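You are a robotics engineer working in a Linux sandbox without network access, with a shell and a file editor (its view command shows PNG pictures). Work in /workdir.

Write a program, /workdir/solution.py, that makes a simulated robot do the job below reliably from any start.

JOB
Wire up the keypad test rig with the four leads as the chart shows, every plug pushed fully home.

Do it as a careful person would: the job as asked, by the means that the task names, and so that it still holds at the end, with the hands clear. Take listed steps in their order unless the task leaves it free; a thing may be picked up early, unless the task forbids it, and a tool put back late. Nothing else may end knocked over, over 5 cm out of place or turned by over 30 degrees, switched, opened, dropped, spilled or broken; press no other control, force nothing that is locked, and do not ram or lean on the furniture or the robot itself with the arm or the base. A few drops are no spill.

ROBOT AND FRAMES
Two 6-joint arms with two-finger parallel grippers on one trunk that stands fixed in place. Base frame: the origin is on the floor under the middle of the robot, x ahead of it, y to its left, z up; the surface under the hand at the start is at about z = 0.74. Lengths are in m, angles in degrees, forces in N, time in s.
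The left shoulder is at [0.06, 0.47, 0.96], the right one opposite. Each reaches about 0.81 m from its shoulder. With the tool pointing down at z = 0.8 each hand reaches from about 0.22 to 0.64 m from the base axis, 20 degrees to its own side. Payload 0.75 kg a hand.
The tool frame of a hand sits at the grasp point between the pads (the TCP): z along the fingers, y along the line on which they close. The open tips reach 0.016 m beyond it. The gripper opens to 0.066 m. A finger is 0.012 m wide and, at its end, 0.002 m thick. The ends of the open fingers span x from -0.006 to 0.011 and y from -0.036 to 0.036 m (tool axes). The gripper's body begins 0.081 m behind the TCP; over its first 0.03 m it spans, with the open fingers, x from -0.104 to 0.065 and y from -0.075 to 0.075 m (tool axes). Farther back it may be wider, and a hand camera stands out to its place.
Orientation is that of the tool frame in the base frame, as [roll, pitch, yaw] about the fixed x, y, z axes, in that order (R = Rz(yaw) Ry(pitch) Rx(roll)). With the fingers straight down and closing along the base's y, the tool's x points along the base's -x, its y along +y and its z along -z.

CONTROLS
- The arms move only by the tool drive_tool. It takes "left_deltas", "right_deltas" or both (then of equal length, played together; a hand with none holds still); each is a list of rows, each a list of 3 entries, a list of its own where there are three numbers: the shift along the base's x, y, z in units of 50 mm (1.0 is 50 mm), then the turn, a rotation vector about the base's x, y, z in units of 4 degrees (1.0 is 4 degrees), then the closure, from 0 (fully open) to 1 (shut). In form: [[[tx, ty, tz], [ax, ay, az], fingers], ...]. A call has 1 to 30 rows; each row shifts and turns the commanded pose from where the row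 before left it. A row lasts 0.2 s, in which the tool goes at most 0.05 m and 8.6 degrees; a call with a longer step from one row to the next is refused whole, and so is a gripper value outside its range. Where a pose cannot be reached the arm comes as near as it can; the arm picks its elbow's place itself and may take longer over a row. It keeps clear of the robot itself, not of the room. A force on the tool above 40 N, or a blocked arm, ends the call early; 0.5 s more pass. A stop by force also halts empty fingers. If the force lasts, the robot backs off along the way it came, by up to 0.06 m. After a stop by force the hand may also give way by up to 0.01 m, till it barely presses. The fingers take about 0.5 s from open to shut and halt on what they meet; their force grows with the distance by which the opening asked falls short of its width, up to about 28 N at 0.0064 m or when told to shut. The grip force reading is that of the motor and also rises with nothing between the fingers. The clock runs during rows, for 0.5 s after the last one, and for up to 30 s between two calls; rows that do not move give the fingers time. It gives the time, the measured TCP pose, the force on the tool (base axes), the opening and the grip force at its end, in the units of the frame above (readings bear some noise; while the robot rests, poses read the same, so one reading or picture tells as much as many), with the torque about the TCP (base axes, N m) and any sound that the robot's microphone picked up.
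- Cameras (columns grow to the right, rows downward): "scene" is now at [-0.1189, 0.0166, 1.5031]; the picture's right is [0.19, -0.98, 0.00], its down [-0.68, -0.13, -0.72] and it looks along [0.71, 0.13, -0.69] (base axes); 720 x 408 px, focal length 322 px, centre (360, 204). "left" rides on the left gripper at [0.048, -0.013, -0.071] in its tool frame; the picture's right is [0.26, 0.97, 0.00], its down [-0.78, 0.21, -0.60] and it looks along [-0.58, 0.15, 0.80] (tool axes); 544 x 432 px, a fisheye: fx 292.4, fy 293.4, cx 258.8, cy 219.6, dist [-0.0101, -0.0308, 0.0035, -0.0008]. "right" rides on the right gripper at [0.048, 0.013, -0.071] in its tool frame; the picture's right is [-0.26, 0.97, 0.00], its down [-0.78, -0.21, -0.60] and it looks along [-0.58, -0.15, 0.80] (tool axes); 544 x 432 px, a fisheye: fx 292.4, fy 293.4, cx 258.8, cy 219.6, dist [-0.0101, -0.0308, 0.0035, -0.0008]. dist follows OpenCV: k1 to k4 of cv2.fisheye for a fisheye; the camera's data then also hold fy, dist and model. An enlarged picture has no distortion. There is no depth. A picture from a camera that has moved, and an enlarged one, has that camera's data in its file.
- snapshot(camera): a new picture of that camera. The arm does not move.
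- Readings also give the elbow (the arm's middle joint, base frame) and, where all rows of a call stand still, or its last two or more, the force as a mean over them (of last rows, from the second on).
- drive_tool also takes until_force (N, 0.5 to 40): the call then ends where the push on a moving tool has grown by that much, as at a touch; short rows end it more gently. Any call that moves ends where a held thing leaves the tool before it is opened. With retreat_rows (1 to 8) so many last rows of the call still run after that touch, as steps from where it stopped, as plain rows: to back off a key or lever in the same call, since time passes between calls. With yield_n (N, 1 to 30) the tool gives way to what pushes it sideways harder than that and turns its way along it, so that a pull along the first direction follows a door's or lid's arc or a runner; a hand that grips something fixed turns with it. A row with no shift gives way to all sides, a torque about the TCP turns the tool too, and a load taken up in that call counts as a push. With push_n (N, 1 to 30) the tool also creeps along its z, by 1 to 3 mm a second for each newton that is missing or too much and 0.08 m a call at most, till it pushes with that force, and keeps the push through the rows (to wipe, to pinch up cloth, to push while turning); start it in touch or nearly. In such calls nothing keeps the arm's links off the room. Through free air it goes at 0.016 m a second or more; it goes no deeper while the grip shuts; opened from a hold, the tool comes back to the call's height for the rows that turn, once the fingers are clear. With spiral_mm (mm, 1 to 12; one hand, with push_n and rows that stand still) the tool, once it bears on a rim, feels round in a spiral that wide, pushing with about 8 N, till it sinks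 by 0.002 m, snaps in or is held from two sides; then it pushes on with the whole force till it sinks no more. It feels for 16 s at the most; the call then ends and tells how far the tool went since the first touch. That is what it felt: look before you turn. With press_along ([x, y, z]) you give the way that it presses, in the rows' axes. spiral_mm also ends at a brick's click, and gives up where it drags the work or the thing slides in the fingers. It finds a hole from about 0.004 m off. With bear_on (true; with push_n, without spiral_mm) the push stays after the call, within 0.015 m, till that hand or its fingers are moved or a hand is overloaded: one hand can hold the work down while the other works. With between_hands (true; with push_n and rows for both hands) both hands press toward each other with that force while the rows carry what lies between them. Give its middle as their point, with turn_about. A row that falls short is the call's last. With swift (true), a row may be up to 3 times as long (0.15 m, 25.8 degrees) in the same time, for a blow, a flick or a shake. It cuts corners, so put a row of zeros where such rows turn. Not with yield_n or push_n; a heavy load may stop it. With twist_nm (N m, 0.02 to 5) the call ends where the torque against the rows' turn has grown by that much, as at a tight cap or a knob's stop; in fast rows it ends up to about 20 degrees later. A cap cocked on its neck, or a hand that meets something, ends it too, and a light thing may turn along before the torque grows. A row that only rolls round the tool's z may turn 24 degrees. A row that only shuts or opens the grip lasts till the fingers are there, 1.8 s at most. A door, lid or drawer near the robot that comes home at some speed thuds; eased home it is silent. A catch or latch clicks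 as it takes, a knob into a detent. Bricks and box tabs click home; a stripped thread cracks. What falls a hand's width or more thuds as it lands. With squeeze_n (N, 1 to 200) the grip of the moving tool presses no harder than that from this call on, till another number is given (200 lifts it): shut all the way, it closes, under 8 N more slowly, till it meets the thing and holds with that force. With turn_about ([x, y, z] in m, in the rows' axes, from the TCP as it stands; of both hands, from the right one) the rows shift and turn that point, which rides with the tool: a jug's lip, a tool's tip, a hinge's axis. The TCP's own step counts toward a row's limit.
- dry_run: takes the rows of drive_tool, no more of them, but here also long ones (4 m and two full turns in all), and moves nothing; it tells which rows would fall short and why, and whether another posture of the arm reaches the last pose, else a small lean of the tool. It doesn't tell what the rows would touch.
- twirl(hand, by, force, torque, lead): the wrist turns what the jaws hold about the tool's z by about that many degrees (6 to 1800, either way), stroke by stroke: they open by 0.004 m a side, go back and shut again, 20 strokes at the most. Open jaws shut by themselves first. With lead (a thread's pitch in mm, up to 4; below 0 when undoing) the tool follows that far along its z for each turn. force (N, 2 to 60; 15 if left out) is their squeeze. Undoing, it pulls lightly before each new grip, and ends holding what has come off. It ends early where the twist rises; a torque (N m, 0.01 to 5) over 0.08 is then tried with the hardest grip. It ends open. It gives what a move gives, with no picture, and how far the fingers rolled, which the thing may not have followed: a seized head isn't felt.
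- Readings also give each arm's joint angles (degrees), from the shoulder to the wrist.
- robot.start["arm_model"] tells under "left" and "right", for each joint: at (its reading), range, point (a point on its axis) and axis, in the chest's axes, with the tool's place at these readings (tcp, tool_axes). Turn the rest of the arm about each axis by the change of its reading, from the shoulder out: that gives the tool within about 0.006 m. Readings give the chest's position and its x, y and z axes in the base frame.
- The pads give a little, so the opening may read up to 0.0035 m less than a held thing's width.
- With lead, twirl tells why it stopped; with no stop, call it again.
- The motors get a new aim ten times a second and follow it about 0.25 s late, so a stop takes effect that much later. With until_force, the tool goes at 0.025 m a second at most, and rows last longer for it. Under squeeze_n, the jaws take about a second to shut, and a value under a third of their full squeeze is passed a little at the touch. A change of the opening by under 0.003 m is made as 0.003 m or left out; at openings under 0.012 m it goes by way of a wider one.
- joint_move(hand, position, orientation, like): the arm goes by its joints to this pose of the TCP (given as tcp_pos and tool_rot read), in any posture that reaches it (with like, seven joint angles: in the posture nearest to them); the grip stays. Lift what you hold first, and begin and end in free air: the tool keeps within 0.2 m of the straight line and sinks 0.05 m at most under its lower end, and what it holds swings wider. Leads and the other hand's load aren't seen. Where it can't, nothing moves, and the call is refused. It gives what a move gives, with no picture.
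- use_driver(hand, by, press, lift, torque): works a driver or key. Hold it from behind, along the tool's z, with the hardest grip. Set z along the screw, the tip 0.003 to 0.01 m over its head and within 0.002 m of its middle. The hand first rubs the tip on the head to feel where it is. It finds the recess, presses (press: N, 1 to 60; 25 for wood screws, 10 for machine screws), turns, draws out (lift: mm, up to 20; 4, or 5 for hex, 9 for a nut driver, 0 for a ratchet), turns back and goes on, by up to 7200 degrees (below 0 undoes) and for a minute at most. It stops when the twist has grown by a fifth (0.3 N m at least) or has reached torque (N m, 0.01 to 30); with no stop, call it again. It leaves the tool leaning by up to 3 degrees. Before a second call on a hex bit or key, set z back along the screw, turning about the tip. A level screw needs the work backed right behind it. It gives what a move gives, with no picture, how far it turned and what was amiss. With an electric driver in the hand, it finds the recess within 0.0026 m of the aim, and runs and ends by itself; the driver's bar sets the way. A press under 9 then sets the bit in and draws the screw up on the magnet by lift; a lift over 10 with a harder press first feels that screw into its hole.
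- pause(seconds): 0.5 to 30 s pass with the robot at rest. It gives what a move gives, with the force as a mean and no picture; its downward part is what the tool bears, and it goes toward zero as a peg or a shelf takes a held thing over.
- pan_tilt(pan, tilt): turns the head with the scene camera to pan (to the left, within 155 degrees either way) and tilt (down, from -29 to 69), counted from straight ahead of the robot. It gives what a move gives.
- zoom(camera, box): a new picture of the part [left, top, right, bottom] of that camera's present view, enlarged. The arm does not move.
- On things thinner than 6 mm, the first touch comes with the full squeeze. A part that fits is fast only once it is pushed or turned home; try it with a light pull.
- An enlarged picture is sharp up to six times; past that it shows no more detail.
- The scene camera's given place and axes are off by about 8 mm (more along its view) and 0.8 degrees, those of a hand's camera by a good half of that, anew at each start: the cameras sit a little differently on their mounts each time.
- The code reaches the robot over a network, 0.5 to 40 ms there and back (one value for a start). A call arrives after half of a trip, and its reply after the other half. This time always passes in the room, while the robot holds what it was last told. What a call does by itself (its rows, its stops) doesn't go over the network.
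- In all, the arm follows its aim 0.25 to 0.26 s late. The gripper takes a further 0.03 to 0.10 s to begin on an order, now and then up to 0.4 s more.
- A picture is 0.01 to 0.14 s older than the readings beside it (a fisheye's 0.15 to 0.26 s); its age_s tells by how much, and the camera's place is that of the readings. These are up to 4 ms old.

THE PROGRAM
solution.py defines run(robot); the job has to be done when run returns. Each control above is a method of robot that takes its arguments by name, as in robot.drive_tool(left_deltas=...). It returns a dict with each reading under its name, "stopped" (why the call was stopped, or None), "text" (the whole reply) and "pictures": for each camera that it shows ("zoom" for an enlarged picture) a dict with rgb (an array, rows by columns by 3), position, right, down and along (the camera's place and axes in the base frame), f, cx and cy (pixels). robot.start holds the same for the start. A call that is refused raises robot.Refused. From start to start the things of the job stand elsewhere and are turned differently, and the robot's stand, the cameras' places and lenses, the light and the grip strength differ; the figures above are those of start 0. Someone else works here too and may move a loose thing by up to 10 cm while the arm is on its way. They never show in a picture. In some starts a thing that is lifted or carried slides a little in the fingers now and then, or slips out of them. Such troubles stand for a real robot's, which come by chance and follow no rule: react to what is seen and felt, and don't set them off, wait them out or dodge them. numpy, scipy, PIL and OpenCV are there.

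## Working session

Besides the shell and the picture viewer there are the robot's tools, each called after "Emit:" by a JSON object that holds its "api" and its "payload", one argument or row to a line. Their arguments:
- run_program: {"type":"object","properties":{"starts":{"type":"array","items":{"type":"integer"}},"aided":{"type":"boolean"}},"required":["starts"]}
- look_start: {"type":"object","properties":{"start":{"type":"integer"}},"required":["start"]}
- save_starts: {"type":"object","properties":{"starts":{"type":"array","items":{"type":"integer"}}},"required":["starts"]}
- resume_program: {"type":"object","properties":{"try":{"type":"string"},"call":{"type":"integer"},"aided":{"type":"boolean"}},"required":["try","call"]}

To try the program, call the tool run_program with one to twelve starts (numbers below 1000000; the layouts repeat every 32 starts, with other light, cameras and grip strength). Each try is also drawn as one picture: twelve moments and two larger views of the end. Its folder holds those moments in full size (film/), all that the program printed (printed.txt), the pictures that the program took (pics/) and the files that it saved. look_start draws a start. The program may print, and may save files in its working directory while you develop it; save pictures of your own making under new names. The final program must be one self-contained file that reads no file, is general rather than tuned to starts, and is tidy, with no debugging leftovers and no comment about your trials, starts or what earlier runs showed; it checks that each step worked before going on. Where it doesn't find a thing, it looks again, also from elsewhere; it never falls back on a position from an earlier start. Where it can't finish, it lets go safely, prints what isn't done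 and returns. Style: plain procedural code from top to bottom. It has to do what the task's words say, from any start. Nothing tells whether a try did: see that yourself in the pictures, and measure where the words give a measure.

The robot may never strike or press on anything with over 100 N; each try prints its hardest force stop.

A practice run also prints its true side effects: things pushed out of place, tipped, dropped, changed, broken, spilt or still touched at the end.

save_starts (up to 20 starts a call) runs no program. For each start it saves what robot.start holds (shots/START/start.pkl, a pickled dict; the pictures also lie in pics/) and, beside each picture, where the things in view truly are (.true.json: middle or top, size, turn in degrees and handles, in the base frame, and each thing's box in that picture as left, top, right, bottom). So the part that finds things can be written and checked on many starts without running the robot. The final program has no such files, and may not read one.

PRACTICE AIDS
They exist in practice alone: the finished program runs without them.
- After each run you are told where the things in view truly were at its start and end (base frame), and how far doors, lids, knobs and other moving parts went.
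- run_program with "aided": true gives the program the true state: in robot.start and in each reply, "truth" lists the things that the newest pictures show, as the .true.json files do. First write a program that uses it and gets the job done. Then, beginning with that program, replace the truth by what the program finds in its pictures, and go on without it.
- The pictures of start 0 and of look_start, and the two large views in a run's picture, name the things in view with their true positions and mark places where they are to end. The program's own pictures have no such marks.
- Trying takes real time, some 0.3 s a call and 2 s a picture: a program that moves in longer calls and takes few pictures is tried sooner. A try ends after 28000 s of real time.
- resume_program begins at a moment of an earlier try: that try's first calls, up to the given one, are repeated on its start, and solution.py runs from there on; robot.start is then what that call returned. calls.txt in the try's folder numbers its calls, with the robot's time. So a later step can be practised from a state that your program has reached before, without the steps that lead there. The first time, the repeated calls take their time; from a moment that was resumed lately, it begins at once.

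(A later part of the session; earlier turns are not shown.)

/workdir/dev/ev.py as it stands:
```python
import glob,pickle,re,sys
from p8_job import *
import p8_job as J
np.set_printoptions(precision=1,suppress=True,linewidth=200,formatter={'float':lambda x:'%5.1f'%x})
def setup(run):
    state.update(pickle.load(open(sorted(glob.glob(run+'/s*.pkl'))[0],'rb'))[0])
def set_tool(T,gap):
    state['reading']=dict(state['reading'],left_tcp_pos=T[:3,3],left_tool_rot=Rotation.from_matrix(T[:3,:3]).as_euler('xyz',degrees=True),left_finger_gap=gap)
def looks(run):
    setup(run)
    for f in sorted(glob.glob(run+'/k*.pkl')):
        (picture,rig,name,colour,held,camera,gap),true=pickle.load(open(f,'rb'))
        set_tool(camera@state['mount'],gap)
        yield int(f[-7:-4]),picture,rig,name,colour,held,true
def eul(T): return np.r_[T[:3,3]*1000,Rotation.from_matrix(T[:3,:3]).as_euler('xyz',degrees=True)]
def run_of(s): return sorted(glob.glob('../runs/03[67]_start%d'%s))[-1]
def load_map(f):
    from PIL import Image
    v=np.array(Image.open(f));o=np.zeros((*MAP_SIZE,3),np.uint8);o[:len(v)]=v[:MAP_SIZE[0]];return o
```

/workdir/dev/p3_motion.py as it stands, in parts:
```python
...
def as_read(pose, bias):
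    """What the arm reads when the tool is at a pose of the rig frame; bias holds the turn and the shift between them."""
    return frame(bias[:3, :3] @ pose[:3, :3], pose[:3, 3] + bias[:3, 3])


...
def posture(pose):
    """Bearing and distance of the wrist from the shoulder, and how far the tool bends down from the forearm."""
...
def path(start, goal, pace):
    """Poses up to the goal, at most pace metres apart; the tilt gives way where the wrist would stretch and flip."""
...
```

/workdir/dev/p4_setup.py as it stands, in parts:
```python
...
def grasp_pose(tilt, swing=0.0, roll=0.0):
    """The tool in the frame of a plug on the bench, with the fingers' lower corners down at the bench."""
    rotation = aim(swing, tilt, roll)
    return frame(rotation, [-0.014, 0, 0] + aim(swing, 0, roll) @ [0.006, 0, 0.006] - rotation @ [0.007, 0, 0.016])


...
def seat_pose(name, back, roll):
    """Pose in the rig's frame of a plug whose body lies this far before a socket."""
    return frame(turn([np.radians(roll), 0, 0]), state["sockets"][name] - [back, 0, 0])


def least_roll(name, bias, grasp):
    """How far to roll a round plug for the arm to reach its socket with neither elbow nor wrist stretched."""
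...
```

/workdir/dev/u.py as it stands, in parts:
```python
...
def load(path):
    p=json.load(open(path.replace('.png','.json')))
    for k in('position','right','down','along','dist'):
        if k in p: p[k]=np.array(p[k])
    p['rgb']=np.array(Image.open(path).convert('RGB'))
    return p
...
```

```bash
cd /workdir/runs; for d in $(ls -d * | tail -3); do echo $d; cut -c1-90 $d/log.txt | tail -n +7; done
```

```text
074_start79
 238.6    push [ 0.   -1.14  0.13] 1.25 [-2.  -1.8  2.4] [ -0.42  22.43 -45.21] ['stops so
 239.3    push [ 0.08 -1.24  0.14] 1.73 [-5.7  2.   2.3] [ -0.62  22.44 -45.2 ] ['stops so
 240.1    push [ 0.52 -1.06  0.22] 2.28 [ 1.8 -5.1  2. ] [ -0.87  22.82 -45.43] ['stops so
 240.9    push [ 0.72 -1.31  0.27] 2.76 [-13.4  10.    4.8] [ -1.07  22.96 -45.4 ] ['stops
 241.6    push [ 0.84 -1.01  0.18] 3.28 [-9.8  5.3  1.6] [ -1.48  23.4  -45.  ] ['stops so
 242.4    push [ 0.84 -1.14  0.11] 4.28 [-10.1   3.9   1.4] [ -1.14  23.16 -45.16] ['stops
 243.2    push [ 0.93 -1.14  0.16] 5.28 [-10.6   3.    0.6] [ -1.44  23.3  -45.12] ['stops
 243.9    push [ 1.   -1.36  0.27] 6.28 [-3.1 -5.2 -0.7] [ -1.17  22.97 -45.39] ['stops so
 244.7    push [ 1.53 -1.46  0.17] 7.28 [-4.5 -6.2 -1.4] [ -1.27  23.18 -45.55] ['stops so
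 245.4    push [ 1.77 -1.13  0.11] 8.28 [-16.6   7.7   0.4] [ -1.33  23.43 -45.1 ] ['stops
 246.2    push [ 1.76 -1.17  0.08] 9.28 [-6.7 -5.  -2.1] [ -0.9   23.05 -45.29] ['stops so
 246.9    push [ 1.83 -1.5   0.21] 10.28 [-9.4 -2.2 -1.2] [ -1.16  23.1  -45.37] ['stops s
 247.7    push [ 2.1  -1.17  0.05] 11.28 [ -1.1 -10.1  -4.7] [ -1.32  23.56 -45.08] ['stop
 248.4    push [ 2.07 -1.43  0.11] 12.28 [-6.  -8.5 -5.2] [ -1.33  23.43 -45.1 ] ['stops s
 249.1    push [ 2.17 -1.26  0.33] 13.28 [ -1.8 -13.8  -6.1] [ -1.38  23.47 -45.19] ['stop
 249.9    push [ 3.21 -1.24  0.38] 14.28 [-9.2 -5.4 -6.7] [ -1.66  23.88 -45.11] ['stops s
 250.6    push [ 4.35 -0.57  0.77] 15.28 [-16.6   0.2  -5.3] [ -1.43  23.92 -44.9 ] ['stop
 251.4    push [ 4.2  -0.47  1.15] 16.28 [-26.    8.7  -2.2] [ -1.01  23.34 -44.93] ['stop
 252.1    push [ 4.5  -0.42  1.3 ] 17.28 [-23.5   7.4  -3. ] [ -1.21  23.48 -44.89] ['stop
 253.2  STOP stopped in row 1 (left hand): the arm was blocked; the commanded pose is now 
 253.2    push [4.37 1.13 2.14] 18.28 [-12.9  14.7   3.1] [ -0.91  23.13 -44.77] ['stops s
 254.0    push [4.49 0.53 1.92] 0.00 [-19.7  21.3   6.5] [ -0.78  22.62 -44.56] ['stops so
 254.7    push [4.79 0.45 1.6 ] 0.55 [-18.1  18.5   8.4] [ -0.64  22.52 -44.68] ['stops so
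 255.4    push [ 4.56 -0.21  1.45] 1.05 [-18.2  16.6   7.9] [ -0.56  22.33 -44.92] ['stops
 256.2    push [ 4.59 -0.6   1.05] 1.68 [-5.3  5.3  4.3] [ -0.75  22.6  -44.87] ['stops so
 256.9    push [ 4.7  -0.68  0.88] 2.25 [-15.2  15.1   5.7] [ -0.7   22.63 -44.96] ['stops
 257.7    push [ 4.72 -0.72  0.88] 2.79 [-19.   15.8   6.1] [ -0.6   22.63 -44.97] ['stops
 258.4    push [ 4.82 -0.89  0.75] 3.36 [-22.7  20.7   6.3] [ -0.93  22.87 -44.81] ['stops
 260.8    push [ 5.37 -1.25  0.02] 5.36 [-14.1   8.3   3. ] [ -0.38  22.75 -44.95] ['stops
 263.4    push [ 5.52 -1.93 -0.22] 7.36 [-10.4   4.3   1.2] [ -0.9   22.85 -45.12] ['stops
 265.8    push [ 5.4  -2.1  -0.62] 9.36 [-3.1 -6.6 -1.6] [ -0.68  23.1  -45.08] ['stops so
 268.1    push [ 5.57 -2.15 -1.  ] 11.36 [-9.8 -2.7 -3.8] [ -1.    23.68 -45.07] ['stops s
 270.4    push [ 6.08 -1.97 -0.72] 13.36 [-9.9 -5.3 -5.4] [ -1.54  24.14 -45.06] ['stops s
 272.8    push [10.14 -0.51  0.98] 15.36 [-13.9  -3.   -5.2] [ -1.26  24.28 -45.45] ['hear
 272.8  * pushed 5 V True [10.14 -0.51  0.98] 15.36 0.40
075_start79
 356.5    push [ 0.75 -1.16 -0.34] 1.21 [-18.8  18.5   6.2] [ -0.83  18.74 -44.65] ['stops
 357.3    push [ 1.18 -0.93 -0.27] 1.78 [-17.8  16.6   5.8] [ -0.97  18.99 -44.51] ['stops
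 358.1    push [ 1.17 -0.71 -0.04] 2.24 [-12.4   9.5   5.7] [ -0.73  18.74 -44.66] ['stops
 358.9    push [ 1.61 -0.97 -0.44] 2.80 [ 2.6 -5.5  2.8] [ -0.5   18.78 -45.27] ['stops so
 359.6    push [ 1.71 -1.44 -0.68] 3.26 [-2.2 -2.7  1.1] [ -0.74  18.96 -45.33] ['stops so
 360.3    push [ 1.73 -1.44 -0.88] 4.26 [  7.6 -13.4  -2.1] [ -1.37  19.55 -45.33] ['stops
 361.2    push [ 1.74 -1.53 -0.83] 5.26 [-0.5 -8.1 -3.6] [ -1.46  19.69 -45.3 ] ['stops so
 361.9    push [ 1.74 -1.47 -0.9 ] 6.26 [-3.9 -3.9 -3.9] [ -1.22  19.51 -45.24] ['stops so
 362.7    push [ 1.64 -1.45 -0.81] 7.26 [ 11.  -21.1  -7.3] [ -1.51  19.72 -45.4 ] ['stops
 363.4    push [ 1.66 -1.14 -0.77] 8.26 [-2.9 -7.4 -5.6] [ -1.81  20.   -44.94] ['stops so
 364.1    push [ 1.67 -0.97 -0.7 ] 9.26 [  4.7 -16.9  -8.3] [ -1.66  19.97 -44.85] ['stops
 365.0    push [ 1.57 -0.4   0.23] 10.26 [ 10.3 -22.4  -8.4] [ -1.6   19.93 -45.16] ['stop
 365.7    push [ 1.68 -0.17  0.55] 11.26 [  7.4 -20.1  -7.6] [ -1.65  20.03 -45.04] ['stop
 365.7  * pushed 5 V False [ 1.68 -0.17  0.55] 11.26 0
076_start79
 181.0    push [ 0.83 -1.04  0.22] 1.94 [-2.  -0.3  1.9] [ -1.3   25.08 -45.29] []
 181.7    push [ 0.93 -1.12  0.2 ] 2.16 [-7.2  3.3  2.1] [ -1.17  24.98 -45.42] []
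 182.5    push [ 0.92 -1.17  0.2 ] 2.72 [-12.2   6.9   3.8] [ -1.27  24.99 -45.42] []
 183.2    push [ 1.23 -1.21  0.2 ] 3.30 [-8.2  3.7  3.5] [ -1.56  25.26 -45.35] []
 183.9    push [ 1.36 -1.07  0.17] 4.30 [-7.2  2.9  0.6] [ -1.68  25.49 -45.2 ] []
 184.7    push [ 1.27 -1.32  0.17] 5.30 [-2.7 -3.   1.2] [ -1.58  25.49 -45.2 ] []
 185.4    push [ 1.46 -1.48  0.28] 6.30 [-4.6 -4.1 -0.4] [ -1.61  25.44 -45.41] []
 186.2    push [ 1.77 -1.5   0.15] 7.30 [-10.5   0.7  -0.5] [ -1.84  25.67 -45.26] []
 186.9    push [ 1.99 -1.08  0.19] 8.30 [-15.3   7.3  -0.9] [ -2.    25.85 -45.01] []
 187.7    push [ 1.99 -1.08  0.19] 9.30 [-13.8   2.2  -1.5] [ -2.    25.85 -45.01] []
 188.4    push [ 2.09 -1.13  0.14] 10.30 [-15.2   3.8  -1.7] [ -1.8   25.71 -45.05] []
 189.1    push [ 2.11 -1.09  0.21] 11.30 [-6.1 -6.7 -1.7] [ -1.92  25.94 -44.89] []
 189.9    push [ 2.19 -1.26  0.17] 12.30 [ -3.1 -11.6  -3.7] [ -1.87  25.76 -45.14] []
 190.6    push [ 2.92 -1.28  0.16] 13.30 [-6.3 -8.1 -3.7] [ -2.13  26.16 -45.35] []
 191.5    push [ 3.86 -1.14  0.27] 14.30 [ -4.8 -10.9  -6.3] [ -2.35  26.52 -45.16] []
 192.2    push [ 4.58 -0.47  0.47] 15.30 [-9.6 -6.1 -5.5] [ -2.31  26.56 -44.95] []
 192.9    push [ 4.65 -0.71  0.7 ] 16.30 [-14.3  -3.1  -4.2] [ -2.19  26.34 -45.1 ] []
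 193.7    push [ 4.72 -0.82  0.8 ] 17.30 [-19.3   0.9  -3.4] [ -2.01  26.07 -45.17] []
 194.7  STOP stopped in row 1 (left hand): the arm was blocked; the commanded pose is now 
 194.7    push [4.64 0.93 1.7 ] 18.30 [-8.6  7.8  3.6] [ -1.91  26.06 -45.17] ['stops so f
 195.5    push [4.7  0.62 1.64] 0.00 [-17.7  17.7   6.2] [ -1.7   25.71 -45.05] ['stops so
 196.3    push [ 4.87 -0.2   1.06] 0.57 [-19.5  20.9   7.3] [ -1.72  25.59 -44.77] ['stops
 197.2    push [ 4.86 -0.41  0.91] 1.11 [-18.7  17.5   6.9] [ -1.63  25.46 -44.8 ] ['stops
 197.9    push [ 4.82 -0.55  0.99] 1.70 [-10.6   7.9   6. ] [ -1.81  25.37 -44.91] ['stops
 198.7    push [ 4.83 -0.82  0.82] 2.29 [-6.3  2.4  4.7] [ -1.77  25.41 -45.01] ['stops so
 199.4    push [ 4.97 -1.27  0.52] 2.87 [-4.9  2.5  3.9] [ -2.16  25.9  -45.1 ] ['stops so
 200.1    push [ 4.97 -1.34  0.4 ] 3.42 [-6.7  2.9  3.9] [ -2.03  25.81 -45.22] ['stops so
 202.5    push [ 5.07 -1.08 -0.18] 5.42 [-12.1   5.9   0.3] [ -1.83  26.15 -45.06] ['stops
 204.8    push [ 5.05 -1.49 -0.42] 7.42 [-6.3 -2.8 -0.3] [ -2.45  26.52 -45.16] ['stops so
 207.2    push [ 5.6  -1.38 -0.42] 9.42 [-9.8 -3.  -2.1] [ -2.75  27.01 -45.24] ['stops so
 209.5    push [ 5.79 -1.23 -0.22] 11.42 [ -1.4 -12.4  -3.7] [ -2.46  26.74 -45.31] ['stop
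 212.0    push [ 5.86 -1.46 -0.1 ] 13.42 [-10.9  -3.1  -3.8] [ -2.8   26.84 -45.18] ['stop
 214.3    push [9.56 0.42 1.86] 15.42 [ -2.8 -13.6  -5.9] [ -2.49  27.17 -45.32] ['heard: 
 214.3  * pushed 5 V True [9.56 0.42 1.86] 15.42 0.40
```

```bash
cd /workdir/dev; grep -n '"left"\|left_\|SHOULDER\|PARKED' p*.py | cut -c1-170; cat dbg.py; cat t2.py
```

```text
p3_motion.py:7:SHOULDER = np.array([0.06, 0.47, 0.96])
p3_motion.py:18:    if "left_tcp_pos" in reply:
p3_motion.py:23:def read_pose(hand="left"):
p3_motion.py:51:    return np.array(state["reading"]["left_contact_force"])
p3_motion.py:55:    return state["reading"]["left_finger_gap"]
p3_motion.py:60:    model, angles = state["robot"].start["arm_model"]["left"], state["reading"]["left_joint angles"]
p3_motion.py:99:    x, y, z = offset = apply(pose, WRIST) - SHOULDER
p3_motion.py:119:def drive(steps, hand="left", **options):
p3_motion.py:137:def travel(*goals, pace=0.025, hand="left"):
p4_setup.py:3:PARKED = {"left": frame(aim(0, 0), [0.24, 0.50, 1.0]), "right": frame(aim(0, 0), [0.26, -0.38, 1.0])}
p4_setup.py:19:        picture = close_up("left", apply(nominal, [0, 0, 0.008]), 0.045)
p4_setup.py:29:            state["mount"], state["bench"]["left"] = mount, bench
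p4_setup.py:109:        picture = close_up("left", apply(guess, state["sockets"][name] + [0, 0, 0.015]), 0.09)
p4_setup.py:139:    state["mount"] = inverse(camera_pose(state["lens"]["left"])) @ read_pose()
p4_setup.py:140:    travel(PARKED["right"], hand="right")
p4_setup.py:143:    travel(PARKED["left"])
p5_plan.py:141:    wrist = middle - 0.09 * axis + rig[:2, 3] - SHOULDER[:2]
p6_plug.py:13:    picture = close_up("left", apply(guess, [-0.012, 0, 0]), half)
p6_plug.py:14:    score = colour_score(picture["rgb"], state["bench"]["left"], colour)
p8_job.py:14:    travel(rise(), PARKED["left"], pace=0.04)
p8_job.py:39:    view = bench_map([call("snapshot", camera="left")["pictures"]["left"]], inverse(hand_camera()))
p8_job.py:41:    return lead_scores(view, state["bench"]["left"])
p8_job.py:157:    picture = close_up("left", pose[:3, 3], 0.05)
p8_job.py:160:    score = cv2.GaussianBlur(colour_score(view, state["bench"]["left"], colour), (0, 0), 1.2) - 3 * np.abs(across)
import sys,pickle,numpy as np,cv2
from PIL import Image
np.set_printoptions(precision=1,suppress=True,linewidth=200)
def install(J):
    import viz
    viz.V=J
    n=[0];log=open('log.txt','w')
    def true_tip(c,name,fresh):
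        if 'truth' not in J.state: return None
        if fresh: J.close_up('left',J.apply(J.state['mount'],[0,0,0.008]),0.045)
        T=J.state['truth'];T=T['things'] if isinstance(T,dict) else T
        r=J.state['rig0'];S=np.array([.5255 if r[0,3]>.503 else .4755,min((.065,.115,.165),key=lambda y:abs(y-r[1,3]))+J.SOCKETS[name],.785])
        P=[t for t in T if t['name']==c+' plug']
        if not P: return None
        t=min(P,key=lambda t:np.linalg.norm(np.array(t['centre'])-S))
        yaw=(t.get('yaw',0)+90+90)%180-90
        R=J.turn([0,0,np.radians(yaw)])@J.turn([0,np.radians(90-t.get('tilt',90)),0])
        return np.r_[(np.array(t['centre'])+R@[(J.PLUGS[c]['pin']+.038)/2,0,0]-S)*1000,yaw,t.get('tilt',90)]
    def debug(*a,show=None,map=None,keep=None,tip=None,socket=None,save=None,**k):
        tag='';a=list(a)
        if show is not None:
            p,what,pose=show;n[0]+=1;tag='#%03d'%n[0]
            if isinstance(what,str): im=viz.draw(p,what,pose)
            else:
                im=p['rgb'].copy()
                for q in J.project(p,J.apply(pose,what)): cv2.circle(im,(int(q[0]),int(q[1])),3,(0,255,255),-1)
            cv2.putText(im,tag,(5,22),0,.8,(255,255,255),2)
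            Image.fromarray(im).save('d%03d.jpg'%n[0],quality=88)
            pickle.dump((dict(p),what,pose,dict(J.state['bench']),J.state['mount']),open('d%03d.pkl'%n[0],'wb'))
        if map is not None:
            n[0]+=1;tag='#%03d'%n[0];Image.fromarray(map).save('m%03d.png'%n[0])
            pickle.dump(({k:v for k,v in J.state.items() if k not in('robot','lens')}|{'lens':J.state['lens']},),open('s%03d.pkl'%n[0],'wb'))
            a.append('call %d'%J.state.get('calls',0))
        if save is not None:
            c=J.state.get('calls',0);a.append('call %d'%c)
            pickle.dump(({k:v for k,v in J.state.items() if k!='robot'},*save),open('c%03d.pkl'%c,'wb'))
        if keep is not None:
            pickle.dump((keep,true_tip(keep[3],keep[2],False)),open('k%03d.pkl'%n[0],'wb'))
        if tip is not None: a+=['TRUE',true_tip(tip,socket,'miss' not in a[0])]
        line=' '.join(['%6.1f'%J.state['reading']['t'],tag]+['%.2f'%x if isinstance(x,float) else str(x) for x in a])
        print(line,file=log,flush=True)
    J.HOOK[0]=debug
    return debug
def pp(T):
    from scipy.spatial.transform import Rotation
    return '%s mm %s deg'%(T[:3,3]*1000,Rotation.from_matrix(T[:3,:3]).as_euler('xyz',degrees=True))
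def extra(r):
    return [l for l in r['text'].split('\n') if not l.startswith(('left_','right_','t:','chest','head pan','left joints','right joints','truth'))]
from ev import *
import time
J.HOOK[0]=lambda *a,**k:print(*a)
for f in sys.argv[1:]:
    r,n=f.split('/');r='../runs/'+r.replace('_','_start')
    state.update(pickle.load(open(r+'/s%s.pkl'%n,'rb'))[0]);state['tried']=[];print('==',f)
    t=time.time();cost,colour,action,d=next_step(lead_scores(load_map(r+'/m%s.png'%n),state['bench']['scene']))
    print('  ->',colour,action.__name__,'%.1f'%cost,d[0][:2,3]*1000,aim_angles(d[1]),d[2],None if d[3] is None else d[3][:2,3]*1000,'%.1fs'%(time.time()-t))
```

```bash
cd /workdir/dev; cat ev.py; cat > /tmp/a.py <<'E'
import sys; sys.path.insert(0,'/workdir/dev')
from ev import *
import glob
for r in sorted(glob.glob('/workdir/runs/069*')+glob.glob('/workdir/runs/061*')):
    state.update(pickle.load(open(sorted(glob.glob(r+'/s0*.pkl'))[0],'rb'))[0])
    b=state['local']['LAMP']
    print(r[-8:],state['rig0'][:2,3]*1000,b[:2,3]*1000,['%.3f'%posture(as_read(seat_pose(n,0,0)@grasp_pose(26),b))[1] for n in('START','LAMP','5 V')],least_roll('5 V',state['local']['5 V'],grasp_pose(26)))
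E
python /tmp/a.py
```

```text
import glob,pickle,re,sys
from p8_job import *
import p8_job as J
np.set_printoptions(precision=1,suppress=True,linewidth=200,formatter={'float':lambda x:'%5.1f'%x})
def setup(run):
    state.update(pickle.load(open(sorted(glob.glob(run+'/s*.pkl'))[0],'rb'))[0])
def set_tool(T,gap):
    state['reading']=dict(state['reading'],left_tcp_pos=T[:3,3],left_tool_rot=Rotation.from_matrix(T[:3,:3]).as_euler('xyz',degrees=True),left_finger_gap=gap)
def looks(run):
    setup(run)
    for f in sorted(glob.glob(run+'/k*.pkl')):
        (picture,rig,name,colour,held,camera,gap),true=pickle.load(open(f,'rb'))
        set_tool(camera@state['mount'],gap)
        yield int(f[-7:-4]),picture,rig,name,colour,held,true
def eul(T): return np.r_[T[:3,3]*1000,Rotation.from_matrix(T[:3,:3]).as_euler('xyz',degrees=True)]
def run_of(s): return sorted(glob.glob('../runs/03[67]_start%d'%s))[-1]
def load_map(f):
    from PIL import Image
    v=np.array(Image.open(f));o=np.zeros((*MAP_SIZE,3),np.uint8);o[:len(v)]=v[:MAP_SIZE[0]];return o
_start64 [517.3  64.3] [518.1  53.7] ['0.556', '0.598', '0.675'] -40
_start65 [520.0  61.5] [532.1  77.5] ['0.562', '0.602', '0.676'] -40
_start66 [545.6  67.9] [526.8  66.3] ['0.561', '0.602', '0.677'] -45
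_start67 [470.1 175.9] [466.2 154.6] ['0.444', '0.484', '0.558'] -5
_start68 [548.4 113.7] [525.8 111.3] ['0.526', '0.566', '0.639'] -35
_start69 [540.0  73.5] [525.5  68.3] ['0.556', '0.596', '0.671'] -40
_start70 [522.7  64.7] [521.6  58.0] ['0.560', '0.601', '0.678'] -40
_start71 [475.0 105.8] [472.8 107.9] ['0.490', '0.532', '0.609'] -25
start100 [526.4 113.5] [525.5 111.4] ['0.525', '0.565', '0.638'] -35
start101 [522.7  70.7] [525.5  68.2] ['0.556', '0.596', '0.670'] -40
_start74 [537.2  85.2] [529.0  70.3] ['0.558', '0.598', '0.673'] -40
_start75 [470.1  75.5] [476.9  66.6] ['0.530', '0.573', '0.652'] -35
_start76 [522.7  70.7] [535.7  74.9] ['0.571', '0.612', '0.686'] -45
_start77 [482.5  70.7] [475.3  65.8] ['0.528', '0.571', '0.650'] -35
_start78 [472.5 173.5] [474.2 160.3] ['0.451', '0.491', '0.565'] -10
_start79 [518.5  65.9] [534.4  76.1] ['0.568', '0.608', '0.682'] -45
_start96 [517.3  49.4] [518.0  53.8] ['0.557', '0.599', '0.676'] -40
_start97 [530.9  68.3] [531.8  77.3] ['0.562', '0.602', '0.675'] -40
_start98 [540.0  67.5] [526.4  66.7] ['0.560', '0.601', '0.677'] -40
_start99 [482.5 170.1] [466.5 154.3] ['0.443', '0.483', '0.558'] -5
```

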